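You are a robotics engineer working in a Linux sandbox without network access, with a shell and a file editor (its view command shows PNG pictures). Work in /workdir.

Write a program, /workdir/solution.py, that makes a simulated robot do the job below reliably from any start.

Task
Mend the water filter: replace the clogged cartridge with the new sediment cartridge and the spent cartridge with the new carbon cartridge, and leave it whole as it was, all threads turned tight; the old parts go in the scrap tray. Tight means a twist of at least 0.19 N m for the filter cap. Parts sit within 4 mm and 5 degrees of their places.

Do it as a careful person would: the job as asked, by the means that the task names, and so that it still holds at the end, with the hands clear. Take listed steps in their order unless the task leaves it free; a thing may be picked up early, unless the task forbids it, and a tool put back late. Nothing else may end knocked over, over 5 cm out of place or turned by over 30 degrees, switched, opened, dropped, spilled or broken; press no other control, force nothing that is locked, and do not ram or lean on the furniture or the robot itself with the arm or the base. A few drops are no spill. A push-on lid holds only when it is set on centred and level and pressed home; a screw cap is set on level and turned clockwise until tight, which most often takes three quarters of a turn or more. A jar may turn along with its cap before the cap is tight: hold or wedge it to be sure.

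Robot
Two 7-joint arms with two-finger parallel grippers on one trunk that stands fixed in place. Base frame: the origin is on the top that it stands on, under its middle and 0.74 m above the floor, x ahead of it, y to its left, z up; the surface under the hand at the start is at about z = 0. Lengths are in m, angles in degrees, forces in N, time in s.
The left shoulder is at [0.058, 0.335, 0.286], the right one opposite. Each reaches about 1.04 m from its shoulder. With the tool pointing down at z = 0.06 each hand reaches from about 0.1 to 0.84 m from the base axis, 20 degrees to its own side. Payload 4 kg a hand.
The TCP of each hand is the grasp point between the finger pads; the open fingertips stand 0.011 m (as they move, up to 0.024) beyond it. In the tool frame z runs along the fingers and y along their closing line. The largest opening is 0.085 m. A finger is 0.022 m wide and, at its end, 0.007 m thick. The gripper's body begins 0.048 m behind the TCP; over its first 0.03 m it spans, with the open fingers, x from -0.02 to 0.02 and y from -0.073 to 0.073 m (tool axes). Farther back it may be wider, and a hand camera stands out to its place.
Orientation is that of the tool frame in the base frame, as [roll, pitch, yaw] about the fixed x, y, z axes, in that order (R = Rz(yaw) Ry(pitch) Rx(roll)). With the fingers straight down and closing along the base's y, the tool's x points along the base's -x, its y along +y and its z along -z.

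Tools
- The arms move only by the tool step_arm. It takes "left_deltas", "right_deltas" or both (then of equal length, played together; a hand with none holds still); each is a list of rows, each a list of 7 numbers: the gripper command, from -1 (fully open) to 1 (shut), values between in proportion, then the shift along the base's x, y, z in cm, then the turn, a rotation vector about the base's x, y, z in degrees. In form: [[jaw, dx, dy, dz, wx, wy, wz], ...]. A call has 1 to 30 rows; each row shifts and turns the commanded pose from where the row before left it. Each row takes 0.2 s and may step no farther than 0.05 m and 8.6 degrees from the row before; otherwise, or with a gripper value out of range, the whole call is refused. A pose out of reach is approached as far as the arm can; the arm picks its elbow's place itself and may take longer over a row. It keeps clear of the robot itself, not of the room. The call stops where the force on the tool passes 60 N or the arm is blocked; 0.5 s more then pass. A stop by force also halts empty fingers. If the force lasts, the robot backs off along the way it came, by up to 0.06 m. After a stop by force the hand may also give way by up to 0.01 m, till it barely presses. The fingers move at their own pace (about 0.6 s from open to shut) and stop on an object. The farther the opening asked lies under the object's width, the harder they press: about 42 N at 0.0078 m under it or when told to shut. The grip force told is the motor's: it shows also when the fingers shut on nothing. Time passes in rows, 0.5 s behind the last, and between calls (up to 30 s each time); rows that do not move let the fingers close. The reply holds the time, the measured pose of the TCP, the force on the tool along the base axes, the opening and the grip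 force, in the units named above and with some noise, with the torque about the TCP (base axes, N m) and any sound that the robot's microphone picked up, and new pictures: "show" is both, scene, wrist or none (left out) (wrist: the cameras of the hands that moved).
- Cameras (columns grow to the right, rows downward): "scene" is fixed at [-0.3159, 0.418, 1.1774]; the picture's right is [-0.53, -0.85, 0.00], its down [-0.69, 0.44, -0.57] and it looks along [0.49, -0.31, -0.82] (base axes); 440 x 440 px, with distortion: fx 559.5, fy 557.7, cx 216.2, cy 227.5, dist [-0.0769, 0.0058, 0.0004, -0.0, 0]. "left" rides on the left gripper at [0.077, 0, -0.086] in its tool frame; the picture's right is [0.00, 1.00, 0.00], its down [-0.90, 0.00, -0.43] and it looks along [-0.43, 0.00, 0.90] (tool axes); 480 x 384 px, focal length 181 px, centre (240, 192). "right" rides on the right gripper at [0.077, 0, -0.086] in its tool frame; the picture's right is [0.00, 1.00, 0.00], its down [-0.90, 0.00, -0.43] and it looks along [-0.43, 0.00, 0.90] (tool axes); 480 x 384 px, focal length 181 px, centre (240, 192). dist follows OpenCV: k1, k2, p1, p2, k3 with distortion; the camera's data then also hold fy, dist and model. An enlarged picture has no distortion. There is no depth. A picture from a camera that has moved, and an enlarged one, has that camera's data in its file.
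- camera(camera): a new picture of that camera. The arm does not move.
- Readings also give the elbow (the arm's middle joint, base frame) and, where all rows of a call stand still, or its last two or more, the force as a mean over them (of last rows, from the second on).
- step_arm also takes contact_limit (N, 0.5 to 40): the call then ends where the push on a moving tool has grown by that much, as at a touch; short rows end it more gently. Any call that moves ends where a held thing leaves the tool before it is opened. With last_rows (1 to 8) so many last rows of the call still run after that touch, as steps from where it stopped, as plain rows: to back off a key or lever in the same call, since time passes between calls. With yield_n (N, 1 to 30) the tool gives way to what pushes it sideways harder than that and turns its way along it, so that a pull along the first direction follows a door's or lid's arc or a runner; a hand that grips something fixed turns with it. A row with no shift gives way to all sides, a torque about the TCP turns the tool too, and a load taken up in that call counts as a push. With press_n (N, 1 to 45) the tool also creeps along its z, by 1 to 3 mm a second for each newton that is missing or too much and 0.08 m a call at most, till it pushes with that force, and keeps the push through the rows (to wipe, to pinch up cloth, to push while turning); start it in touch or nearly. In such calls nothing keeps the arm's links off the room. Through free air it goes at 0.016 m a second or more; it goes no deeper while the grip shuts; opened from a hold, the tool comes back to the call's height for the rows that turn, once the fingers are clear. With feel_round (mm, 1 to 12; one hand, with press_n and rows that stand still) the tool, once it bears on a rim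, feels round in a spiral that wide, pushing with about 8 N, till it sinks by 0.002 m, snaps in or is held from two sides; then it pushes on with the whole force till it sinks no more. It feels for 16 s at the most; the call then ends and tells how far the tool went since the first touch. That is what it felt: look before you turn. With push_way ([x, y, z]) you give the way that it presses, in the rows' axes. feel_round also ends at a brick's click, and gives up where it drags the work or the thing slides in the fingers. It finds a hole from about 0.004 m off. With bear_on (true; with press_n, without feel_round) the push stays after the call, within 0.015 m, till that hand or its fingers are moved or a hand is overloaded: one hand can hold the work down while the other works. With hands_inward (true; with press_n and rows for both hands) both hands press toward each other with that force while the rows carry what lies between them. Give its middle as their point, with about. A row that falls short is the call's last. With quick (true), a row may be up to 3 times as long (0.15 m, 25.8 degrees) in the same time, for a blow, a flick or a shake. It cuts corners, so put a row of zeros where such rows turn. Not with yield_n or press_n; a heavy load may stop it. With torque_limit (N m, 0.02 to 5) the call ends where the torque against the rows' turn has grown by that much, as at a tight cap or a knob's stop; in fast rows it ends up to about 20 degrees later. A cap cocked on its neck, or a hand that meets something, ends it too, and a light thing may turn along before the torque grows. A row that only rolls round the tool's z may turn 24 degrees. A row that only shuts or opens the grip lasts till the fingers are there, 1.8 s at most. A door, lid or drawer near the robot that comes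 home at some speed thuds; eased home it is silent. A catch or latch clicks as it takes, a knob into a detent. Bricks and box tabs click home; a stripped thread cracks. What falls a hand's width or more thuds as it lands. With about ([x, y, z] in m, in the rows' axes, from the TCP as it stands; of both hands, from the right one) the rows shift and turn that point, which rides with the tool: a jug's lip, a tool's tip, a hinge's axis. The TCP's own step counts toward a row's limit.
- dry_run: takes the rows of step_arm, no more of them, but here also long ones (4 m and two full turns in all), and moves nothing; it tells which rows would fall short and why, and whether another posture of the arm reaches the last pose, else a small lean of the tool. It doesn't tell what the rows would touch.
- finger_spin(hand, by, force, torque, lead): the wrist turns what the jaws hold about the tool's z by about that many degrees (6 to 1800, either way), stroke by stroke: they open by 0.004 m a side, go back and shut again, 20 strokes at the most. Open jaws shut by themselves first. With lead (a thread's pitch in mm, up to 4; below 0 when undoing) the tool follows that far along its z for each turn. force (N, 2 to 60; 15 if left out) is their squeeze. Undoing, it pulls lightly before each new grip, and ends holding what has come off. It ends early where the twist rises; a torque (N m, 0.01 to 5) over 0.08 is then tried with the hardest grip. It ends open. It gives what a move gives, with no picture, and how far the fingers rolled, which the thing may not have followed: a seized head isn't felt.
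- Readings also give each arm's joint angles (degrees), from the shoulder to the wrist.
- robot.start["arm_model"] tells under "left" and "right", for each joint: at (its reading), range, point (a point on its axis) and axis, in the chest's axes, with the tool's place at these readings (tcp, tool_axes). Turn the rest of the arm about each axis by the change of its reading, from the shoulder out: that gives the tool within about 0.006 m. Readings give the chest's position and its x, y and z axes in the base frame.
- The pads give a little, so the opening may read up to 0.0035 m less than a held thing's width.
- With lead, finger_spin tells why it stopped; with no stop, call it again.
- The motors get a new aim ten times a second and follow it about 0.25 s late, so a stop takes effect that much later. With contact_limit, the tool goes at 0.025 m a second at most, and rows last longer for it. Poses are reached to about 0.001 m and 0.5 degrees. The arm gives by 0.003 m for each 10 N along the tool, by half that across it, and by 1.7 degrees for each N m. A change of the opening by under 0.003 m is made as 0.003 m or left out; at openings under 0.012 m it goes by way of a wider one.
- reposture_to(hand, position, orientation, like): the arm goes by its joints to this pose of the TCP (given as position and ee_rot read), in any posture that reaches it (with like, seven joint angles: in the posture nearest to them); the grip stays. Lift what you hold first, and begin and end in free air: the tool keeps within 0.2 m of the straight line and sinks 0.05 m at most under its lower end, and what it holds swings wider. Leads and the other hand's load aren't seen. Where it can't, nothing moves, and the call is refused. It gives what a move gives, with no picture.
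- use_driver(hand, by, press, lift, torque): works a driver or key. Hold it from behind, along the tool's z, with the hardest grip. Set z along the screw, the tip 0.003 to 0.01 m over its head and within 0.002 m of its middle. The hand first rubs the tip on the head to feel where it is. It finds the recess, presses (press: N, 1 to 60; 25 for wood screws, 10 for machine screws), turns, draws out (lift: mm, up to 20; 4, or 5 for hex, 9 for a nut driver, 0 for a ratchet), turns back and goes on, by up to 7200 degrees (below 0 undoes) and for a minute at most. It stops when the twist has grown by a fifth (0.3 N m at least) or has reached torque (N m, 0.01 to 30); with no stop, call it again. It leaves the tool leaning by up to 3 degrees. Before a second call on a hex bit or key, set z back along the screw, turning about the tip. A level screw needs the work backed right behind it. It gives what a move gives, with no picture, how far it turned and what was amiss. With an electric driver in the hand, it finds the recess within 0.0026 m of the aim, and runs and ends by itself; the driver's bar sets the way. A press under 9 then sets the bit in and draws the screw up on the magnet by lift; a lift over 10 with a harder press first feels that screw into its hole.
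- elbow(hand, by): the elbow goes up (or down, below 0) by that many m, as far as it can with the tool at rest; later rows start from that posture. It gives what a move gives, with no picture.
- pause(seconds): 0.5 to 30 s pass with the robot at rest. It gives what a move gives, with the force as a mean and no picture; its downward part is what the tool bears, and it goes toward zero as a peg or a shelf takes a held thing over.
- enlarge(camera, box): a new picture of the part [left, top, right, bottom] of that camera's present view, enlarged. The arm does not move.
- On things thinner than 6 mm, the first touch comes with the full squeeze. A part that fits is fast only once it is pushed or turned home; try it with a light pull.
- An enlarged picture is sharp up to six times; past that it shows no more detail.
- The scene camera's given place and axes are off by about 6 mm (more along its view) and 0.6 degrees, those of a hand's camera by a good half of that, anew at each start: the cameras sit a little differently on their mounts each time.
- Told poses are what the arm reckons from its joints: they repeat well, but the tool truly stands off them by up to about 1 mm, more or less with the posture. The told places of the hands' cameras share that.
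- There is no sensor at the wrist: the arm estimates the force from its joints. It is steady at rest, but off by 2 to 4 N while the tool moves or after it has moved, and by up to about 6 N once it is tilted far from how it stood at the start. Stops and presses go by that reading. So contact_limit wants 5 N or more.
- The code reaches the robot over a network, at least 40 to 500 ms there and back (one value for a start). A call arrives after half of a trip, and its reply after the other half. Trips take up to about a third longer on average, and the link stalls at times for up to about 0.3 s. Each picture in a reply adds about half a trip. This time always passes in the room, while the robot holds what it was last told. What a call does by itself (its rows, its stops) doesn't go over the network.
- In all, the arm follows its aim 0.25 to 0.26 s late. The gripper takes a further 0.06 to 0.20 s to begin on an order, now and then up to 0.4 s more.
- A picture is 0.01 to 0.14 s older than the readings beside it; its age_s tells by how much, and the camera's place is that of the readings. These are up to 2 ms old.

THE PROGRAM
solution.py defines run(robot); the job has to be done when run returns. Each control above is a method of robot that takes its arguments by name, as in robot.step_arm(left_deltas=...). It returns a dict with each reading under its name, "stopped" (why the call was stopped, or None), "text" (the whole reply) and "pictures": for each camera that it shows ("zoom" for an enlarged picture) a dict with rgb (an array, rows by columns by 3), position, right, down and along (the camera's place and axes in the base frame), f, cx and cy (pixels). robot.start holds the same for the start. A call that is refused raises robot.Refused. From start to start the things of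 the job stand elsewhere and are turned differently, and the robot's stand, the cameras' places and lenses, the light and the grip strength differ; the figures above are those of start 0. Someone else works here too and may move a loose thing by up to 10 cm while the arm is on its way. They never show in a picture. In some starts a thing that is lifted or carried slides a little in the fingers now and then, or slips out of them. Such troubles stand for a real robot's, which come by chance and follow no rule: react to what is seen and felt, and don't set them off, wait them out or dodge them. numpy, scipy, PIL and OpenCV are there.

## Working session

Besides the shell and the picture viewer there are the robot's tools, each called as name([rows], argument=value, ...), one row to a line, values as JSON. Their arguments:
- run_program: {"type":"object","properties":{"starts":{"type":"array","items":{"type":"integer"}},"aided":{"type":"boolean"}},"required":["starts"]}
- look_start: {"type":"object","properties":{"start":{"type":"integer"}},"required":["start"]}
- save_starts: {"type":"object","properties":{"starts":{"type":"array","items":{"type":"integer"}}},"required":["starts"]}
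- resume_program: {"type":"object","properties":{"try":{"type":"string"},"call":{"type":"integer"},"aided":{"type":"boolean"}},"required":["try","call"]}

Start 0 reads:
time_s: 0.0
left_position: [0.4731, 0.2669, 0.3204]
left_ee_rot: [180.0, 0.0, 180.0]
left_wrist_force: [0.0, 0.0, 0.0]
left_ft_torque: [0.0, 0.0, 0.0]
left_opening: 0.0853
left_grasp_force: 0.0
left_joint angles: [-27.3, 22.8, -52.9, 85.0, 18.2, 81.3, 153.8]
left_elbow: [0.197, 0.4101, 0.676]
right_position: [0.4411, -0.1316, 0.3273]
right_ee_rot: [179.9, 0.1, 179.9]
right_wrist_force: [0.0, 0.0, 0.0]
right_ft_torque: [0.0, 0.0, 0.0]
right_opening: 0.0853
right_grasp_force: 0.0
right_joint angles: [-0.7, 21.1, -41.1, 82.2, 13.8, 81.7, 139.5]
right_elbow: [0.207, -0.3391, 0.6801]
chest position: [0.0, -0.0001, 0.2858]
chest axes: [[1.0, 0.0, 0.0], [0.0, 1.0, 0.0], [0.0, 0.0, 1.0]]
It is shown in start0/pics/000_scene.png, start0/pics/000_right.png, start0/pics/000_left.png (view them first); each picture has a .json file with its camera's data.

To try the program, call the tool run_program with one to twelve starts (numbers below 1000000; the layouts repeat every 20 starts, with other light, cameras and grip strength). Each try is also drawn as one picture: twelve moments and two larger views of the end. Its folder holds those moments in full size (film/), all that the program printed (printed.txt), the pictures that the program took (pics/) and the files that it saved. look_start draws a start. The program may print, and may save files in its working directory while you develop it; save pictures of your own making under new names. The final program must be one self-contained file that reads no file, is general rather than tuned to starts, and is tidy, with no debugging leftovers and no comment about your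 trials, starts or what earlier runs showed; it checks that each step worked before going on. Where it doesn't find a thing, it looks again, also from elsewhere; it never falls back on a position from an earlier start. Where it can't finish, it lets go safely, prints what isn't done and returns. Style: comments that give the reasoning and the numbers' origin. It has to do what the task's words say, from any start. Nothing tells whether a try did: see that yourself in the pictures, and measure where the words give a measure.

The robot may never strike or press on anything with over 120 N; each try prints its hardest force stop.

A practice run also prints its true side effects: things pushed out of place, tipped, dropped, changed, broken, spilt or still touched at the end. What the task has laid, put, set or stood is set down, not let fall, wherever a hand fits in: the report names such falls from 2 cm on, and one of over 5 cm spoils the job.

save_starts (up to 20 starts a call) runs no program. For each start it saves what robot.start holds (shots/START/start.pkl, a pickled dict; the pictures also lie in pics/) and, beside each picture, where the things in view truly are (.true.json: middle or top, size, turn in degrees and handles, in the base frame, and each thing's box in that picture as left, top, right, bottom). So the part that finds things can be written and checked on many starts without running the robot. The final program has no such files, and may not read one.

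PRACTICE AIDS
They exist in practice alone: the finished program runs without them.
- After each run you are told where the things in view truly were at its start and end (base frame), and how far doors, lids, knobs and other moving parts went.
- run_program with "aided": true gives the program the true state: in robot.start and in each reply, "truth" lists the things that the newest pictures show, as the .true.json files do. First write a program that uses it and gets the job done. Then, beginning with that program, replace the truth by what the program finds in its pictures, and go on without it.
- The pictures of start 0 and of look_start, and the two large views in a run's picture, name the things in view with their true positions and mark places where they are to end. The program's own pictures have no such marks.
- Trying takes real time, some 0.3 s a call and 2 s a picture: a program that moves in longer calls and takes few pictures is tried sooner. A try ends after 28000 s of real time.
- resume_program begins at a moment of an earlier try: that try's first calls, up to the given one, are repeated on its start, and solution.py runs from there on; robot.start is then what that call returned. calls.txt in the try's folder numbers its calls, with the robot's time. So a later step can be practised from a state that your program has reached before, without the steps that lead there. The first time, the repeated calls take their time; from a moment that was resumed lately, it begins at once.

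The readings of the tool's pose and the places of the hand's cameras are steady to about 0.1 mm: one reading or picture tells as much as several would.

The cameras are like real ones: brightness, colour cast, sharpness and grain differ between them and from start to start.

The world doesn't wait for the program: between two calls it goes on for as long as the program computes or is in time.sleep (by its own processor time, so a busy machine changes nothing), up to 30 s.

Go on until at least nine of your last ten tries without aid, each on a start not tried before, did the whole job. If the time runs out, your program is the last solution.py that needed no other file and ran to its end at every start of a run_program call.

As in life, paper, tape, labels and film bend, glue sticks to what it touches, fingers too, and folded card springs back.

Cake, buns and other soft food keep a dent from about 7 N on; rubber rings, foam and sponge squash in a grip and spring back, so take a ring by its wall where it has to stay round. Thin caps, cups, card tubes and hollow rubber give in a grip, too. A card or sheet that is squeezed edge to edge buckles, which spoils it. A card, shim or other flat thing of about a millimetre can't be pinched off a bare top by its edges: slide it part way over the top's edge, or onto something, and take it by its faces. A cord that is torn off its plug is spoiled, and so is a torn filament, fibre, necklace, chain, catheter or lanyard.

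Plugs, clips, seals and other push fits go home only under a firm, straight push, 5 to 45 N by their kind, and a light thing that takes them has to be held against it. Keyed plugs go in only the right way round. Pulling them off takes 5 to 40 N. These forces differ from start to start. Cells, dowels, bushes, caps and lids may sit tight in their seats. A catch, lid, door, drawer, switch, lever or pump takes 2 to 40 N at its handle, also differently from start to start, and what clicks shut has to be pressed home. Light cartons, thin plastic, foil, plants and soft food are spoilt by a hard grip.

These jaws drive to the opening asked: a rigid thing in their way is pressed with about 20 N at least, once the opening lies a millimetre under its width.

```bash
cd /workdir; ls -laR . | head -50; cat start0/pics/*.json; nproc; free -g; python3 -c "import cv2,scipy,numpy;print(cv2.__version__,scipy.__version__,numpy.__version__)"; python3 --version
```

```text
.:
total 16
drwxr-xr-x  4 agent agent 4096 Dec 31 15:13 .
drwxr-xr-x 22 root  root  4096 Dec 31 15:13 ..
drwxr-xr-x  2 agent agent 4096 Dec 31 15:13 pics
drwxr-xr-x  3 agent agent 4096 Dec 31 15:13 start0

./pics:
total 8
drwxr-xr-x 2 agent agent 4096 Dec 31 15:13 .
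drwxr-xr-x 4 agent agent 4096 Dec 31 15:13 ..

./start0:
total 12
drwxr-xr-x 3 agent agent 4096 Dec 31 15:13 .
drwxr-xr-x 4 agent agent 4096 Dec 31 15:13 ..
drwxr-xr-x 2 agent agent 4096 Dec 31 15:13 pics

./start0/pics:
total 904
drwxr-xr-x 2 agent agent   4096 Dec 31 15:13 .
drwxr-xr-x 3 agent agent   4096 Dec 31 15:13 ..
-rw-r--r-- 1 agent agent    193 Jan  1  1970 000_left.json
-rw-r--r-- 1 agent agent 282915 Jan  1  1970 000_left.png
-rw-r--r-- 1 agent agent    195 Jan  1  1970 000_right.json
-rw-r--r-- 1 agent agent 297457 Jan  1  1970 000_right.png
-rw-r--r-- 1 agent agent    274 Jan  1  1970 000_scene.json
-rw-r--r-- 1 agent agent 317672 Jan  1  1970 000_scene.png
{"position": [0.3965, 0.2669, 0.4065], "right": [-0.0007, 1.0, -0.0003], "down": [0.9029, 0.0007, 0.4298], "along": [0.4298, 0.0, -0.9029], "f": 181.3, "cx": 240.0, "cy": 192.0, "age_s": 0.089}{"position": [0.3638, -0.1319, 0.4132], "right": [0.0001, 1.0, 0.0011], "down": [0.9018, -0.0006, 0.4322], "along": [0.4322, 0.001, -0.9018], "f": 181.3, "cx": 240.0, "cy": 192.0, "age_s": 0.101}{"position": [-0.3159, 0.418, 1.1774], "right": [-0.5335, -0.8458, 0.0], "down": [-0.6929, 0.4371, -0.5735], "along": [0.4851, -0.306, -0.8192], "f": 559.5, "cx": 216.2, "cy": 227.5, "fy": 557.7, "dist": [-0.0769, 0.0058, 0.0004, -0.0, 0], "model": "radial", "age_s": 0.099}2
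               total        used        free      shared  buff/cache   available
Mem:               3           0           3           0           0           3
Swap:              0           0           0
4.12.0 1.16.1 2.3.5
Python 3.13.15
```

View /workdir/start0/pics/000_scene.png

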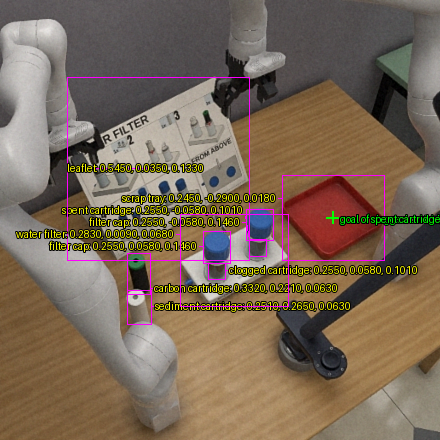

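View /workdir/start0/pics/000_right.png

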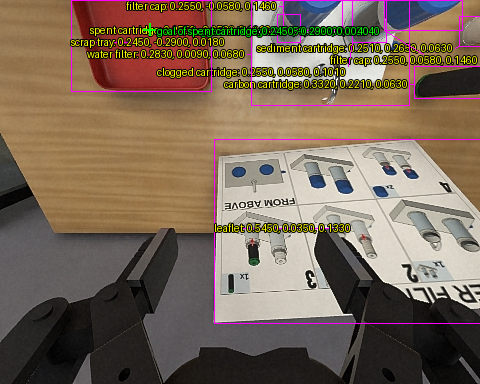

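View /workdir/start0/pics/000_left.png

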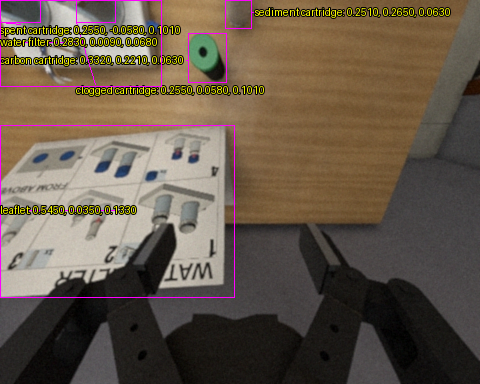

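save_starts(starts=[0,1,2,3,4,5,6,7,8,9,10,11,12,13,14,15,16,17,18,19])

```text
shots/0: start.pkl, pics/000_scene.true.json, pics/000_right.true.json, pics/000_left.true.json
shots/1: start.pkl, pics/000_scene.true.json, pics/000_right.true.json, pics/000_left.true.json
shots/2: start.pkl, pics/000_scene.true.json, pics/000_right.true.json, pics/000_left.true.json
shots/3: start.pkl, pics/000_scene.true.json, pics/000_right.true.json, pics/000_left.true.json
shots/4: start.pkl, pics/000_scene.true.json, pics/000_right.true.json, pics/000_left.true.json
shots/5: start.pkl, pics/000_scene.true.json, pics/000_right.true.json, pics/000_left.true.json
shots/6: start.pkl, pics/000_scene.true.json, pics/000_right.true.json, pics/000_left.true.json
shots/7: start.pkl, pics/000_scene.true.json, pics/000_right.true.json, pics/000_left.true.json
shots/8: start.pkl, pics/000_scene.true.json, pics/000_right.true.json, pics/000_left.true.json
shots/9: start.pkl, pics/000_scene.true.json, pics/000_right.true.json, pics/000_left.true.json
shots/10: start.pkl, pics/000_scene.true.json, pics/000_right.true.json, pics/000_left.true.json
shots/11: start.pkl, pics/000_scene.true.json, pics/000_right.true.json, pics/000_left.true.json
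shots/12: start.pkl, pics/000_scene.true.json, pics/000_right.true.json, pics/000_left.true.json
shots/13: start.pkl, pics/000_scene.true.json, pics/000_right.true.json, pics/000_left.true.json
shots/14: start.pkl, pics/000_scene.true.json, pics/000_right.true.json, pics/000_left.true.json
shots/15: start.pkl, pics/000_scene.true.json, pics/000_right.true.json, pics/000_left.true.json
shots/16: start.pkl, pics/000_scene.true.json, pics/000_right.true.json, pics/000_left.true.json
shots/17: start.pkl, pics/000_scene.true.json, pics/000_right.true.json, pics/000_left.true.json
shots/18: start.pkl, pics/000_scene.true.json, pics/000_right.true.json, pics/000_left.true.json
shots/19: start.pkl, pics/000_scene.true.json, pics/000_right.true.json, pics/000_left.true.json
```

```bash
cd /workdir; ls -R shots | head -30; cat shots/0/pics/*scene.true.json
```

```text
shots:
0
1
10
11
12
13
14
15
16
17
18
19
2
3
4
5
6
7
8
9

shots/0:
pics
start.pkl

shots/0/pics:
000_left.json
000_left.png
000_left.true.json
{"time_s": 0.0, "things": [{"name": "sediment cartridge", "centre": [0.251, 0.265, 0.063], "size": [0.039, 0.039, 0.125], "yaw": 91.0, "tilt": 0, "foot_top_z": [0.0, 0.125], "box": [127, 290, 151, 324]}, {"name": "carbon cartridge", "centre": [0.332, 0.221, 0.063], "size": [0.039, 0.039, 0.125], "yaw": 120.0, "tilt": 0, "foot_top_z": [0.0, 0.125], "box": [127, 253, 150, 294]}, {"name": "filter cap", "centre": [0.255, 0.058, 0.146], "size": [0.058, 0.058, 0.046], "yaw": -90.0, "tilt": 0, "foot_top_z": [0.123, 0.169], "box": [203, 231, 230, 263]}, {"name": "filter cap", "centre": [0.255, -0.058, 0.146], "size": [0.058, 0.058, 0.046], "yaw": -90.0, "tilt": 0, "foot_top_z": [0.123, 0.169], "box": [246, 209, 273, 240]}, {"name": "clogged cartridge", "centre": [0.255, 0.058, 0.101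], "size": [0.039, 0.039, 0.125], "yaw": -90.0, "tilt": 0, "foot_top_z": [0.038, 0.163], "box": [208, 263, 225, 279]}, {"name": "spent cartridge", "centre": [0.255, -0.058, 0.101], "size": [0.039, 0.039, 0.125], "yaw": -90.0, "tilt": 0, "foot_top_z": [0.038, 0.163], "box": [249, 239, 266, 256]}, {"name": "scrap tray", "top": [0.245, -0.29, 0.004], "size": [0.194, 0.184], "yaw": -90.0}, {"name": "leaflet", "centre": [0.545, 0.035, 0.133], "size": [0.42, 0.193, 0.265], "yaw": -85.0, "tilt": 0, "foot_top_z": [0.0, 0.265], "box": [67, 77, 249, 260]}, {"name": "water filter", "centre": [0.283, 0.009, 0.068], "size": [0.248, 0.167, 0.135], "yaw": -90.0, "tilt": 0, "foot_top_z": [0.0, 0.135], "box": [180, 214, 288, 306]}, {"name": "scrap tray", "centre": [0.245, -0.29, 0.018], "size": [0.2, 0.19, 0.035], "yaw": -90.0, "tilt": 0, "foot_top_z": [0.0, 0.035], "box": [282, 175, 384, 260]}]}
```

```bash
cd /workdir; cat > list.py <<'E'
import json,pickle
for s in range(20):
    t=json.load(open(f'shots/{s}/pics/000_scene.true.json'))
    st=pickle.load(open(f'shots/{s}/start.pkl','rb'))
    print('--',s,st['left_position'],st['right_position'],st['pictures']['scene']['position'], st['chest position'])
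    for th in t['things']:
        print('   ',th['name'],th.get('centre',th.get('top')),th['size'],th['yaw'])
E
python3 list.py; python3 -c "
import pickle
st=pickle.load(open('/workdir/shots/0/start.pkl','rb'))
for k,v in st.items():
    if k!='pictures': print(k,v)
print({k:v for k,v in st['pictures']['scene'].items() if k!='rgb'})
"
python3 -c "
import cv2,numpy as np
for j in range(4):
    ims=[cv2.imread(f'/workdir/shots/{s}/pics/000_scene.png') for s in range(j*6,min(20,j*6+6))]
    while len(ims)<6: ims.append(ims[0]*0)
    cv2.imwrite(f'/tmp/m{j}.png',np.vstack([np.hstack(ims[:3]),np.hstack(ims[3:])]))
"
```

```text
-- 0 [0.4731, 0.2669, 0.3204] [0.4411, -0.1316, 0.3273] [-0.3159  0.418   1.1774] [0.0, -0.0001, 0.2858]
    sediment cartridge [0.251, 0.265, 0.063] [0.039, 0.039, 0.125] 91.0
    carbon cartridge [0.332, 0.221, 0.063] [0.039, 0.039, 0.125] 120.0
    filter cap [0.255, 0.058, 0.146] [0.058, 0.058, 0.046] -90.0
    filter cap [0.255, -0.058, 0.146] [0.058, 0.058, 0.046] -90.0
    clogged cartridge [0.255, 0.058, 0.101] [0.039, 0.039, 0.125] -90.0
    spent cartridge [0.255, -0.058, 0.101] [0.039, 0.039, 0.125] -90.0
    scrap tray [0.245, -0.29, 0.004] [0.194, 0.184] -90.0
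    leaflet [0.545, 0.035, 0.133] [0.42, 0.193, 0.265] -85.0
    water filter [0.283, 0.009, 0.068] [0.248, 0.167, 0.135] -90.0
    scrap tray [0.245, -0.29, 0.018] [0.2, 0.19, 0.035] -90.0
-- 1 [0.3649, 0.0922, 0.3625] [0.4698, -0.2733, 0.3332] [-0.1401  0.3058  0.8964] [0.0001, -0.0, 0.2859]
    sediment cartridge [0.237, 0.006, 0.063] [0.039, 0.039, 0.125] -35.0
    carbon cartridge [0.59, 0.193, 0.063] [0.039, 0.039, 0.125] 39.0
    filter cap [0.355, 0.008, 0.146] [0.058, 0.058, 0.046] -90.0
    filter cap [0.355, -0.108, 0.146] [0.058, 0.058, 0.046] -90.0
    clogged cartridge [0.355, 0.008, 0.101] [0.039, 0.039, 0.125] -90.0
    spent cartridge [0.355, -0.108, 0.101] [0.039, 0.039, 0.125] -90.0
    scrap tray [0.345, -0.34, 0.004] [0.194, 0.184] -90.0
    leaflet [0.588, -0.146, 0.133] [0.42, 0.193, 0.265] -90.0
    scrap tray [0.345, -0.34, 0.018] [0.2, 0.19, 0.035] -90.0
    water filter [0.383, -0.041, 0.068] [0.248, 0.167, 0.135] -90.0
-- 2 [0.3623, 0.2833, 0.3631] [0.359, -0.1117, 0.3857] [-0.1992 -0.469   0.8861] [0.0001, -0.0001, 0.2857]
    sediment cartridge [0.172, 0.135, 0.063] [0.039, 0.039, 0.125] 153.0
    carbon cartridge [0.34, 0.276, 0.063] [0.039, 0.039, 0.125] 113.0
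    filter cap [0.305, 0.108, 0.146] [0.058, 0.058, 0.046] -90.0
    filter cap [0.305, -0.008, 0.146] [0.058, 0.058, 0.046] -90.0
    clogged cartridge [0.305, 0.108, 0.101] [0.039, 0.039, 0.125] -90.0
    spent cartridge [0.305, -0.008, 0.101] [0.039, 0.039, 0.125] -90.0
    scrap tray [0.295, -0.24, 0.004] [0.194, 0.184] -90.0
    leaflet [0.597, 0.15, 0.133] [0.42, 0.193, 0.265] -90.0
    water filter [0.333, 0.059, 0.068] [0.248, 0.167, 0.135] -90.0
    scrap tray [0.295, -0.24, 0.018] [0.2, 0.19, 0.035] -90.0
-- 3 [0.3333, 0.1744, 0.3909] [0.3586, -0.1111, 0.4055] [0.1934 0.614  0.7831] [-0.0002, -0.0001, 0.2858]
    sediment cartridge [0.195, 0.134, 0.063] [0.039, 0.039, 0.125] -111.0
    carbon cartridge [0.334, 0.245, 0.063] [0.039, 0.039, 0.125] 86.0
    filter cap [0.305, 0.108, 0.146] [0.058, 0.058, 0.046] -90.0
    filter cap [0.305, -0.008, 0.146] [0.058, 0.058, 0.046] -90.0
    clogged cartridge [0.305, 0.108, 0.101] [0.039, 0.039, 0.125] -90.0
    spent cartridge [0.305, -0.008, 0.101] [0.039, 0.039, 0.125] -90.0
    scrap tray [0.295, -0.24, 0.004] [0.194, 0.184] -90.0
    water filter [0.333, 0.059, 0.068] [0.248, 0.167, 0.135] -90.0
    leaflet [0.582, 0.057, 0.133] [0.42, 0.193, 0.265] -98.0
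    scrap tray [0.295, -0.24, 0.018] [0.2, 0.19, 0.035] -90.0
-- 4 [0.3662, 0.0839, 0.39] [0.3702, -0.2712, 0.3398] [-0.162   0.4081  0.8351] [-0.0, -0.0, 0.2859]
    sediment cartridge [0.137, 0.199, 0.063] [0.039, 0.039, 0.125] 95.0
    carbon cartridge [0.139, 0.006, 0.063] [0.039, 0.039, 0.125] 102.0
    filter cap [0.255, 0.008, 0.146] [0.058, 0.058, 0.046] -90.0
    filter cap [0.255, -0.108, 0.146] [0.058, 0.058, 0.046] -90.0
    clogged cartridge [0.255, 0.008, 0.101] [0.039, 0.039, 0.125] -90.0
    spent cartridge [0.255, -0.108, 0.101] [0.039, 0.039, 0.125] -90.0
    scrap tray [0.245, -0.34, 0.004] [0.194, 0.184] -90.0
    leaflet [0.517, -0.089, 0.133] [0.42, 0.193, 0.265] -92.0
    scrap tray [0.245, -0.34, 0.018] [0.2, 0.19, 0.035] -90.0
    water filter [0.283, -0.041, 0.068] [0.248, 0.167, 0.135] -90.0
-- 5 [0.4445, 0.3129, 0.3354] [0.4412, -0.1296, 0.3175] [-0.2224 -0.4248  0.8577] [0.0001, -0.0001, 0.2858]
    sediment cartridge [0.393, 0.311, 0.063] [0.039, 0.039, 0.125] 78.0
    carbon cartridge [0.218, 0.269, 0.063] [0.039, 0.039, 0.125] 137.0
    filter cap [0.255, 0.058, 0.146] [0.058, 0.058, 0.046] -90.0
    filter cap [0.255, -0.058, 0.146] [0.058, 0.058, 0.046] -90.0
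    clogged cartridge [0.255, 0.058, 0.101] [0.039, 0.039, 0.125] -90.0
    spent cartridge [0.255, -0.058, 0.101] [0.039, 0.039, 0.125] -90.0
    scrap tray [0.245, -0.29, 0.004] [0.194, 0.184] -90.0
    leaflet [0.534, -0.041, 0.133] [0.42, 0.193, 0.265] -99.0
    water filter [0.283, 0.009, 0.068] [0.248, 0.167, 0.135] -90.0
    scrap tray [0.245, -0.29, 0.018] [0.2, 0.19, 0.035] -90.0
-- 6 [0.3546, 0.126, 0.412] [0.4562, -0.2953, 0.3263] [0.1779 0.6212 0.6329] [0.0, -0.0, 0.2857]
    sediment cartridge [0.193, 0.145, 0.063] [0.039, 0.039, 0.125] -26.0
    carbon cartridge [0.348, 0.16, 0.063] [0.039, 0.039, 0.125] 59.0
    filter cap [0.305, 0.008, 0.146] [0.058, 0.058, 0.046] -90.0
    filter cap [0.305, -0.108, 0.146] [0.058, 0.058, 0.046] -90.0
    clogged cartridge [0.305, 0.008, 0.101] [0.039, 0.039, 0.125] -90.0
    spent cartridge [0.305, -0.108, 0.101] [0.039, 0.039, 0.125] -90.0
    scrap tray [0.295, -0.34, 0.004] [0.194, 0.184] -90.0
    scrap tray [0.295, -0.34, 0.018] [0.2, 0.19, 0.035] -90.0
    leaflet [0.582, -0.045, 0.133] [0.42, 0.193, 0.265] -96.0
    water filter [0.333, -0.041, 0.068] [0.248, 0.167, 0.135] -90.0
-- 7 [0.4237, 0.3411, 0.3925] [0.3735, -0.0495, 0.413] [0.2348 0.647  0.7677] [0.0, -0.0001, 0.2857]
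    sediment cartridge [0.355, 0.278, 0.063] [0.039, 0.039, 0.125] 58.0
    carbon cartridge [0.282, 0.237, 0.063] [0.039, 0.039, 0.125] -127.0
    filter cap [0.355, 0.108, 0.146] [0.058, 0.058, 0.046] -90.0
    filter cap [0.355, -0.008, 0.146] [0.058, 0.058, 0.046] -90.0
    clogged cartridge [0.355, 0.108, 0.101] [0.039, 0.039, 0.125] -90.0
    spent cartridge [0.355, -0.008, 0.101] [0.039, 0.039, 0.125] -90.0
    scrap tray [0.345, -0.24, 0.004] [0.194, 0.184] -90.0
    water filter [0.383, 0.059, 0.068] [0.248, 0.167, 0.135] -90.0
    leaflet [0.619, 0.077, 0.133] [0.42, 0.193, 0.265] -98.0
    scrap tray [0.345, -0.24, 0.018] [0.2, 0.19, 0.035] -90.0
-- 8 [0.351, 0.136, 0.3902] [0.4114, -0.2048, 0.3352] [0.1551 0.5569 0.9218] [-0.0001, -0.0001, 0.2856]
    sediment cartridge [0.235, 0.088, 0.063] [0.039, 0.039, 0.125] 22.0
    carbon cartridge [0.191, 0.275, 0.063] [0.039, 0.039, 0.125] -90.0
    filter cap [0.355, 0.058, 0.146] [0.058, 0.058, 0.046] -90.0
    filter cap [0.355, -0.058, 0.146] [0.058, 0.058, 0.046] -90.0
    clogged cartridge [0.355, 0.058, 0.101] [0.039, 0.039, 0.125] -90.0
    spent cartridge [0.355, -0.058, 0.101] [0.039, 0.039, 0.125] -90.0
    scrap tray [0.345, -0.29, 0.004] [0.194, 0.184] -90.0
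    scrap tray [0.345, -0.29, 0.018] [0.2, 0.19, 0.035] -90.0
    water filter [0.383, 0.009, 0.068] [0.248, 0.167, 0.135] -90.0
    leaflet [0.625, 0.13, 0.133] [0.42, 0.193, 0.265] -100.0
-- 9 [0.3352, 0.1712, 0.4015] [0.4536, -0.0765, 0.3539] [-0.0145  0.1424  0.9972] [-0.0, 0.0001, 0.2858]
    sediment cartridge [0.251, 0.253, 0.063] [0.039, 0.039, 0.125] 156.0
    carbon cartridge [0.118, 0.112, 0.063] [0.039, 0.039, 0.125] -140.0
    filter cap [0.305, 0.108, 0.146] [0.058, 0.058, 0.046] -90.0
    filter cap [0.305, -0.008, 0.146] [0.058, 0.058, 0.046] -90.0
    clogged cartridge [0.305, 0.108, 0.101] [0.039, 0.039, 0.125] -90.0
    spent cartridge [0.305, -0.008, 0.101] [0.039, 0.039, 0.125] -90.0
    scrap tray [0.295, -0.24, 0.004] [0.194, 0.184] -90.0
    leaflet [0.56, 0.031, 0.133] [0.42, 0.193, 0.265] -82.0
    water filter [0.333, 0.059, 0.068] [0.248, 0.167, 0.135] -90.0
    scrap tray [0.295, -0.24, 0.018] [0.2, 0.19, 0.035] -90.0
-- 10 [0.543, 0.0218, 0.3476] [0.4525, -0.3013, 0.3274] [-0.2272 -0.6914  1.2075] [0.0001, 0.0, 0.2858]
    sediment cartridge [0.21, -0.026, 0.063] [0.039, 0.039, 0.125] 138.0
    carbon cartridge [0.466, 0.167, 0.063] [0.039, 0.039, 0.125] -24.0
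    filter cap [0.355, -0.042, 0.146] [0.058, 0.058, 0.046] -90.0
    filter cap [0.355, -0.158, 0.146] [0.058, 0.058, 0.046] -90.0
    clogged cartridge [0.355, -0.042, 0.101] [0.039, 0.039, 0.125] -90.0
    spent cartridge [0.355, -0.158, 0.101] [0.039, 0.039, 0.125] -90.0
    scrap tray [0.345, -0.39, 0.004] [0.194, 0.184] -90.0
    leaflet [0.647, -0.034, 0.133] [0.42, 0.193, 0.265] -91.0
    scrap tray [0.345, -0.39, 0.018] [0.2, 0.19, 0.035] -90.0
    water filter [0.383, -0.091, 0.068] [0.248, 0.167, 0.135] -90.0
-- 11 [0.4278, 0.1676, 0.3456] [0.362, -0.1018, 0.4035] [0.1611 0.6296 0.74  ] [0.0, -0.0001, 0.2859]
    sediment cartridge [0.424, 0.225, 0.063] [0.039, 0.039, 0.125] -40.0
    carbon cartridge [0.254, 0.234, 0.063] [0.039, 0.039, 0.125] 154.0
    filter cap [0.355, 0.058, 0.146] [0.058, 0.058, 0.046] -90.0
    filter cap [0.355, -0.058, 0.146] [0.058, 0.058, 0.046] -90.0
    clogged cartridge [0.355, 0.058, 0.101] [0.039, 0.039, 0.125] -90.0
    spent cartridge [0.355, -0.058, 0.101] [0.039, 0.039, 0.125] -90.0
    scrap tray [0.345, -0.29, 0.004] [0.194, 0.184] -90.0
    leaflet [0.659, 0.063, 0.133] [0.42, 0.193, 0.265] -92.0
    water filter [0.383, 0.009, 0.068] [0.248, 0.167, 0.135] -90.0
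    scrap tray [0.345, -0.29, 0.018] [0.2, 0.19, 0.035] -90.0
-- 12 [0.5107, 0.4073, 0.3326] [0.455, -0.066, 0.3841] [-0.3242 -0.4654  0.8641] [-0.0001, -0.0002, 0.2858]
    sediment cartridge [0.087, 0.223, 0.063] [0.039, 0.039, 0.125] -79.0
    carbon cartridge [0.352, 0.245, 0.063] [0.039, 0.039, 0.125] 42.0
    filter cap [0.305, 0.108, 0.146] [0.058, 0.058, 0.046] -90.0
    filter cap [0.305, -0.008, 0.146] [0.058, 0.058, 0.046] -90.0
    clogged cartridge [0.305, 0.108, 0.101] [0.039, 0.039, 0.125] -90.0
    spent cartridge [0.305, -0.008, 0.101] [0.039, 0.039, 0.125] -90.0
    scrap tray [0.295, -0.24, 0.004] [0.194, 0.184] -90.0
    leaflet [0.562, 0.109, 0.133] [0.42, 0.193, 0.265] -100.0
    water filter [0.333, 0.059, 0.068] [0.248, 0.167, 0.135] -90.0
    scrap tray [0.295, -0.24, 0.018] [0.2, 0.19, 0.035] -90.0
-- 13 [0.427, 0.169, 0.3678] [0.4359, -0.1465, 0.3295] [ 0.1076 -0.7589  0.648 ] [0.0002, 0.0001, 0.2859]
    sediment cartridge [0.222, 0.069, 0.063] [0.039, 0.039, 0.125] -132.0
    carbon cartridge [0.393, 0.255, 0.063] [0.039, 0.039, 0.125] 67.0
    filter cap [0.355, 0.058, 0.146] [0.058, 0.058, 0.046] -90.0
    filter cap [0.355, -0.058, 0.146] [0.058, 0.058, 0.046] -90.0
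    clogged cartridge [0.355, 0.058, 0.101] [0.039, 0.039, 0.125] -90.0
    spent cartridge [0.355, -0.058, 0.101] [0.039, 0.039, 0.125] -90.0
    scrap tray [0.345, -0.29, 0.004] [0.194, 0.184] -90.0
    leaflet [0.631, -0.083, 0.133] [0.42, 0.193, 0.265] -82.0
    water filter [0.383, 0.009, 0.068] [0.248, 0.167, 0.135] -90.0
    scrap tray [0.345, -0.29, 0.018] [0.2, 0.19, 0.035] -90.0
-- 14 [0.3658, 0.0888, 0.334] [0.3839, -0.2538, 0.3706] [-0.4386 -0.7744  1.1237] [0.0001, -0.0001, 0.2859]
    sediment cartridge [0.45, 0.128, 0.063] [0.039, 0.039, 0.125] -104.0
    carbon cartridge [0.062, 0.133, 0.063] [0.039, 0.039, 0.125] 56.0
    filter cap [0.305, 0.008, 0.146] [0.058, 0.058, 0.046] -90.0
    filter cap [0.305, -0.108, 0.146] [0.058, 0.058, 0.046] -90.0
    clogged cartridge [0.305, 0.008, 0.101] [0.039, 0.039, 0.125] -90.0
    spent cartridge [0.305, -0.108, 0.101] [0.039, 0.039, 0.125] -90.0
    scrap tray [0.295, -0.34, 0.004] [0.194, 0.184] -90.0
    water filter [0.333, -0.041, 0.068] [0.248, 0.167, 0.135] -90.0
    leaflet [0.586, -0.156, 0.133] [0.42, 0.193, 0.265] -98.0
    scrap tray [0.295, -0.34, 0.018] [0.2, 0.19, 0.035] -90.0
-- 15 [0.365, 0.2798, 0.4042] [0.4455, -0.1135, 0.3257] [-0.1595  0.3974  0.8525] [0.0, 0.0, 0.2858]
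    sediment cartridge [0.206, 0.263, 0.063] [0.039, 0.039, 0.125] -102.0
    carbon cartridge [0.175, 0.08, 0.063] [0.039, 0.039, 0.125] -117.0
    filter cap [0.305, 0.108, 0.146] [0.058, 0.058, 0.046] -90.0
    filter cap [0.305, -0.008, 0.146] [0.058, 0.058, 0.046] -90.0
    clogged cartridge [0.305, 0.108, 0.101] [0.039, 0.039, 0.125] -90.0
    spent cartridge [0.305, -0.008, 0.101] [0.039, 0.039, 0.125] -90.0
    scrap tray [0.295, -0.24, 0.004] [0.194, 0.184] -90.0
    leaflet [0.551, 0.076, 0.133] [0.42, 0.193, 0.265] -86.0
    water filter [0.333, 0.059, 0.068] [0.248, 0.167, 0.135] -90.0
    scrap tray [0.295, -0.24, 0.018] [0.2, 0.19, 0.035] -90.0
-- 16 [0.2253, 0.6276, 0.4082] [0.3764, -0.0003, 0.3291] [-0.3307 -0.3215  0.8434] [0.0, 0.0, 0.2857]
    sediment cartridge [0.31, 0.449, 0.063] [0.039, 0.039, 0.125] 129.0
    carbon cartridge [0.273, 0.315, 0.063] [0.039, 0.039, 0.125] -23.0
    filter cap [0.305, 0.108, 0.146] [0.058, 0.058, 0.046] -90.0
    filter cap [0.305, -0.008, 0.146] [0.058, 0.058, 0.046] -90.0
    clogged cartridge [0.305, 0.108, 0.101] [0.039, 0.039, 0.125] -90.0
    spent cartridge [0.305, -0.008, 0.101] [0.039, 0.039, 0.125] -90.0
    scrap tray [0.295, -0.24, 0.004] [0.194, 0.184] -90.0
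    water filter [0.333, 0.059, 0.068] [0.248, 0.167, 0.135] -90.0
    leaflet [0.563, 0.116, 0.133] [0.42, 0.193, 0.265] -97.0
    scrap tray [0.295, -0.24, 0.018] [0.2, 0.19, 0.035] -90.0
-- 17 [0.4288, 0.3349, 0.3294] [0.4523, -0.0833, 0.3128] [-0.6259 -1.1078  1.0434] [-0.0002, 0.0, 0.2858]
    sediment cartridge [0.183, 0.26, 0.063] [0.039, 0.039, 0.125] 72.0
    carbon cartridge [0.147, 0.102, 0.063] [0.039, 0.039, 0.125] 160.0
    filter cap [0.305, 0.108, 0.146] [0.058, 0.058, 0.046] -90.0
    filter cap [0.305, -0.008, 0.146] [0.058, 0.058, 0.046] -90.0
    clogged cartridge [0.305, 0.108, 0.101] [0.039, 0.039, 0.125] -90.0
    spent cartridge [0.305, -0.008, 0.101] [0.039, 0.039, 0.125] -90.0
    scrap tray [0.295, -0.24, 0.004] [0.194, 0.184] -90.0
    leaflet [0.612, 0.023, 0.133] [0.42, 0.193, 0.265] -91.0
    water filter [0.333, 0.059, 0.068] [0.248, 0.167, 0.135] -90.0
    scrap tray [0.295, -0.24, 0.018] [0.2, 0.19, 0.035] -90.0
-- 18 [0.3916, 0.4898, 0.3621] [0.3758, 0.0158, 0.2917] [-0.0836 -0.1353  1.0504] [0.0, 0.0001, 0.2858]
    sediment cartridge [0.231, 0.421, 0.063] [0.039, 0.039, 0.125] 142.0
    carbon cartridge [0.28, 0.289, 0.063] [0.039, 0.039, 0.125] 15.0
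    filter cap [0.255, 0.158, 0.146] [0.058, 0.058, 0.046] -90.0
    filter cap [0.255, 0.042, 0.146] [0.058, 0.058, 0.046] -90.0
    clogged cartridge [0.255, 0.158, 0.101] [0.039, 0.039, 0.125] -90.0
    spent cartridge [0.255, 0.042, 0.101] [0.039, 0.039, 0.125] -90.0
    scrap tray [0.245, -0.19, 0.004] [0.194, 0.184] -90.0
    leaflet [0.482, -0.003, 0.133] [0.42, 0.193, 0.265] -90.0
    water filter [0.283, 0.109, 0.068] [0.248, 0.167, 0.135] -90.0
    scrap tray [0.245, -0.19, 0.018] [0.2, 0.19, 0.035] -90.0
-- 19 [0.3684, 0.0758, 0.3426] [0.3534, -0.2946, 0.3607] [-0.2298  0.406   0.718 ] [0.0, -0.0003, 0.2857]
    sediment cartridge [0.321, 0.14, 0.063] [0.039, 0.039, 0.125] -114.0
    carbon cartridge [0.178, 0.143, 0.063] [0.039, 0.039, 0.125] 37.0
    filter cap [0.355, -0.042, 0.146] [0.058, 0.058, 0.046] -90.0
    filter cap [0.355, -0.158, 0.146] [0.058, 0.058, 0.046] -90.0
    clogged cartridge [0.355, -0.042, 0.101] [0.039, 0.039, 0.125] -90.0
    spent cartridge [0.355, -0.158, 0.101] [0.039, 0.039, 0.125] -90.0
    scrap tray [0.345, -0.39, 0.004] [0.194, 0.184] -90.0
    water filter [0.383, -0.091, 0.068] [0.248, 0.167, 0.135] -90.0
    scrap tray [0.345, -0.39, 0.018] [0.2, 0.19, 0.035] -90.0
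    leaflet [0.654, -0.061, 0.133] [0.42, 0.193, 0.265] -91.0
stopped None
text time_s: 0.0
left_position: [0.4731, 0.2669, 0.3204]
left_ee_rot: [180.0, 0.0, 180.0]
left_wrist_force: [0.0, 0.0, 0.0]
left_ft_torque: [0.0, 0.0, 0.0]
left_opening: 0.0853
left_grasp_force: 0.0
left_joint angles: [-27.3, 22.8, -52.9, 85.0, 18.2, 81.3, 153.8]
left_elbow: [0.197, 0.4101, 0.676]
right_position: [0.4411, -0.1316, 0.3273]
right_ee_rot: [179.9, 0.1, 179.9]
right_wrist_force: [0.0, 0.0, 0.0]
right_ft_torque: [0.0, 0.0, 0.0]
right_opening: 0.0853
right_grasp_force: 0.0
right_joint angles: [-0.7, 21.1, -41.1, 82.2, 13.8, 81.7, 139.5]
right_elbow: [0.207, -0.3391, 0.6801]
chest position: [0.0, -0.0001, 0.2858]
chest axes: [[1.0, 0.0, 0.0], [0.0, 1.0, 0.0], [0.0, 0.0, 1.0]]
time_s 0.0
left_position [0.4731, 0.2669, 0.3204]
left_ee_rot [180.0, 0.0, 180.0]
left_wrist_force [0.0, 0.0, 0.0]
left_ft_torque [0.0, 0.0, 0.0]
left_opening 0.0853
left_grasp_force 0.0
left_joint angles [-27.3, 22.8, -52.9, 85.0, 18.2, 81.3, 153.8]
left_elbow [0.197, 0.4101, 0.676]
right_position [0.4411, -0.1316, 0.3273]
right_ee_rot [179.9, 0.1, 179.9]
right_wrist_force [0.0, 0.0, 0.0]
right_ft_torque [0.0, 0.0, 0.0]
right_opening 0.0853
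right_grasp_force 0.0
right_joint angles [-0.7, 21.1, -41.1, 82.2, 13.8, 81.7, 139.5]
right_elbow [0.207, -0.3391, 0.6801]
chest position [0.0, -0.0001, 0.2858]
chest axes [[1.0, 0.0, 0.0], [0.0, 1.0, 0.0], [0.0, 0.0, 1.0]]
arm_model {'left': {'at': [-27.35, 22.77, -52.93, 85.01, 18.2, 81.26, 153.83], 'range': [[-175.0, 175.0], [-126.0, 126.0], [-175.0, 175.0], [2.0, 145.0], [-175.0, 175.0], [-117.0, 117.0], [-175.0, 175.0]], 'point': [[0.06, 0.33, -0.1283], [0.0575, 0.3348, 0.0], [0.1269, 0.3778, 0.194], [0.1968, 0.4097, 0.39], [0.3793, 0.3132, 0.3602], [0.4732, 0.2668, 0.3441], [0.473, 0.2667, 0.1767]], 'axis': [[0.0, 0.0, -1.0], [-0.4594, 0.8882, 0.0], [0.3437, 0.1778, 0.9221], [0.3766, 0.8734, -0.3088], [0.8869, -0.4362, -0.1522], [0.4413, 0.8973, -0.0001], [-0.0003, 0.0, -1.0]], 'slides': [False, False, False, False, False, False, False], 'tcp': [0.473, 0.2667, 0.0346], 'tool_axes': [[-1.0, 0.0003, 0.0003], [0.0003, 1.0, 0.0], [-0.0003, 0.0, -1.0]]}, 'right': {'at': [-0.74, 21.1, -41.1, 82.16, 13.85, 81.73, 139.54], 'range': [[-175.0, 175.0], [-126.0, 126.0], [-175.0, 175.0], [2.0, 145.0], [-175.0, 175.0], [-117.0, 117.0], [-175.0, 175.0]], 'point': [[0.06, -0.33, -0.1283], [0.0599, -0.3354, 0.0], [0.1356, -0.3427, 0.1963], [0.2074, -0.3389, 0.3941], [0.3607, -0.2003, 0.3661], [0.4405, -0.1322, 0.3511], [0.4407, -0.1319, 0.1837]], 'axis': [[0.0, 0.0, 1.0], [0.013, 0.9999, 0.0], [-0.3599, 0.0047, -0.933], [-0.6035, 0.7614, 0.2366], [-0.7539, -0.6415, 0.1415], [-0.6481, 0.7616, -0.0003], [-0.002, -0.0013, 1.0]], 'slides': [False, False, False, False, False, False, False], 'tcp': [0.441, -0.1317, 0.0416], 'tool_axes': [[-1.0, 0.0011, -0.002], [0.0011, 1.0, 0.0013], [0.002, 0.0013, -1.0]]}}
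{'position': array([-0.3159,  0.418 ,  1.1774]), 'right': array([-0.5335, -0.8458,  0.    ]), 'down': array([-0.6929,  0.4371, -0.5735]), 'along': array([ 0.4851, -0.306 , -0.8192]), 'f': 559.5, 'cx': 216.2, 'cy': 227.5, 'fy': 557.7, 'dist': array([-0.0769,  0.0058,  0.0004, -0.    ,  0.    ]), 'model': 'radial', 'age_s': 0.099}
```

View /tmp/m0.png

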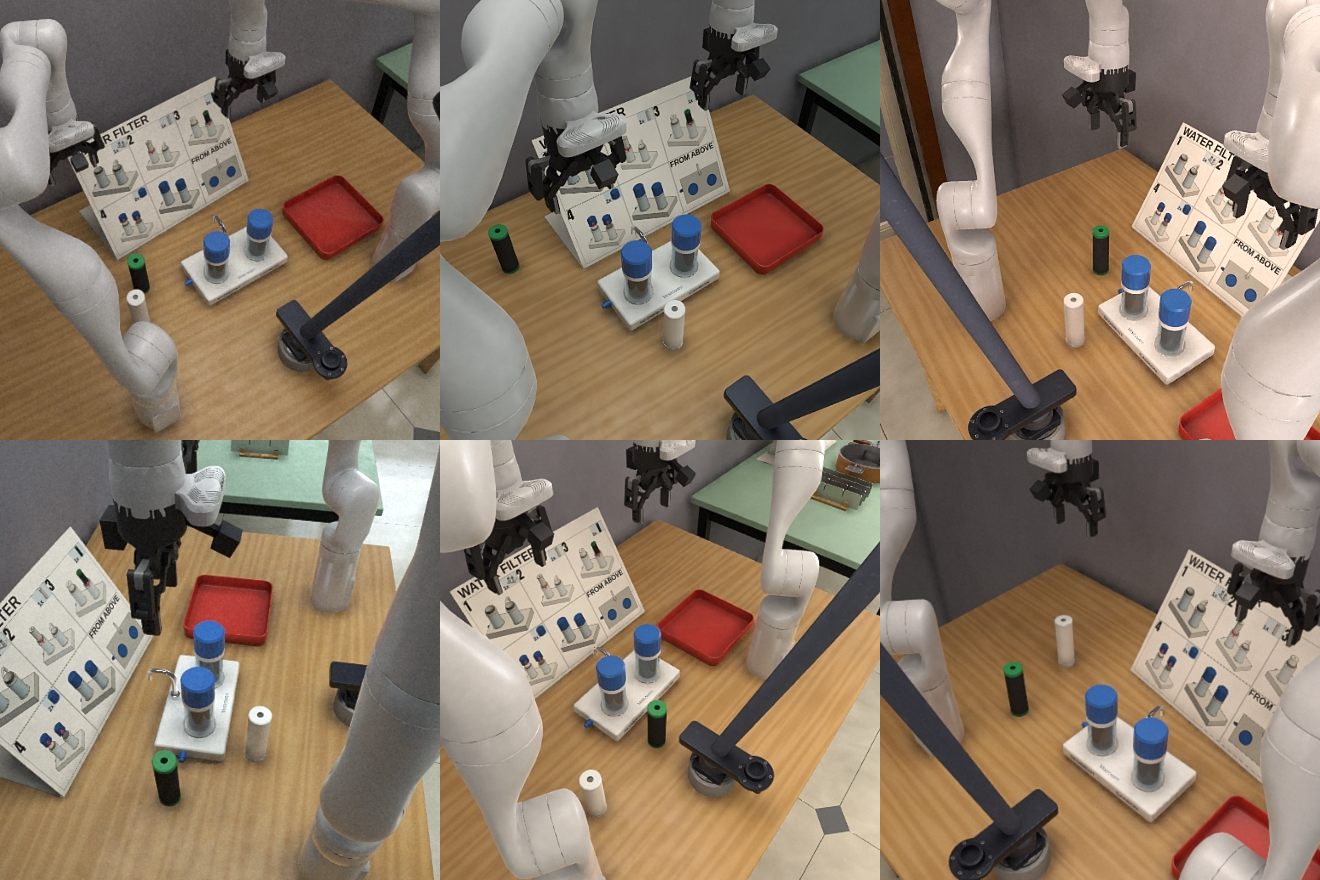

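View /tmp/m1.png

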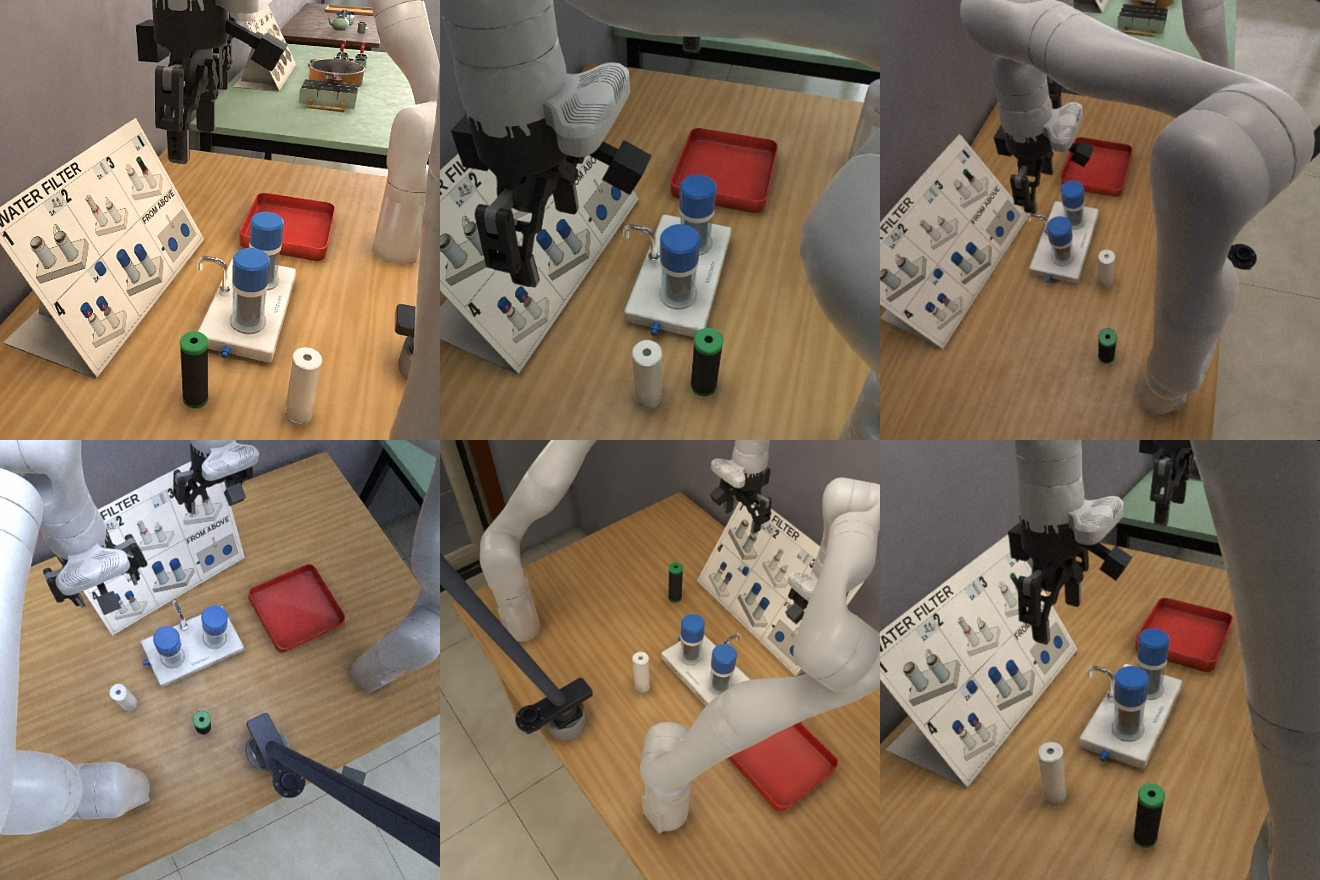

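View /tmp/m2.png

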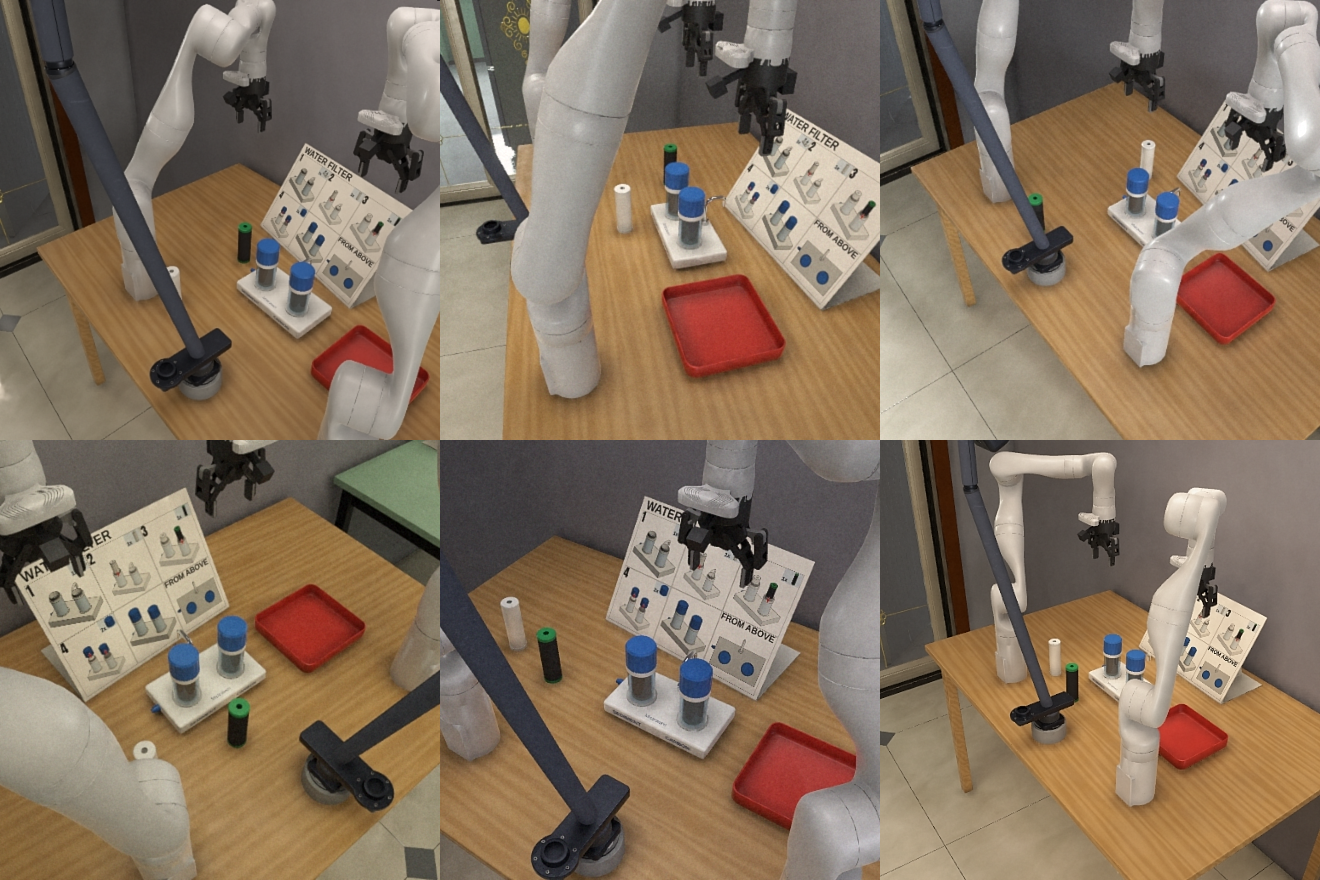

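```bash
cd /workdir; cat > solution.py <<'E'
import numpy as np
from scipy.spatial.transform import Rotation as Rot
def run(robot):
    s=robot.start
    print([k for k in dir(robot) if not k.startswith('_')])
    print(s['truth'])
    for box in ([600-440,470-440,790-440-80,720-440],[160,60,280,180],[240,100,360,220],[160,140,280,260],[170,185,300,315],[50,140,150,260]):
        r=robot.enlarge(camera='scene',box=box)
    print(r['text'])
    print({k:v for k,v in r['pictures']['zoom'].items() if k!='rgb'}, r['pictures']['zoom']['rgb'].shape)
    r=robot.enlarge(camera='left',box=[0,0,240,192])
    print(r['text'])
    print({k:v for k,v in r['pictures']['zoom'].items() if k!='rgb'}, r['pictures']['zoom']['rgb'].shape)
    r=robot.camera(camera='left')
    print(r['text'])
    r=robot.step_arm(right_deltas=[[-1,-3,0,0,0,0,0]]*4,show='wrist')
    print(r['text'])
    print({k:v for k,v in r.items() if k not in('pictures','text')})
    r=robot.enlarge(camera='right',box=[160,112,320,240])
E
```

```text
(no output)
```

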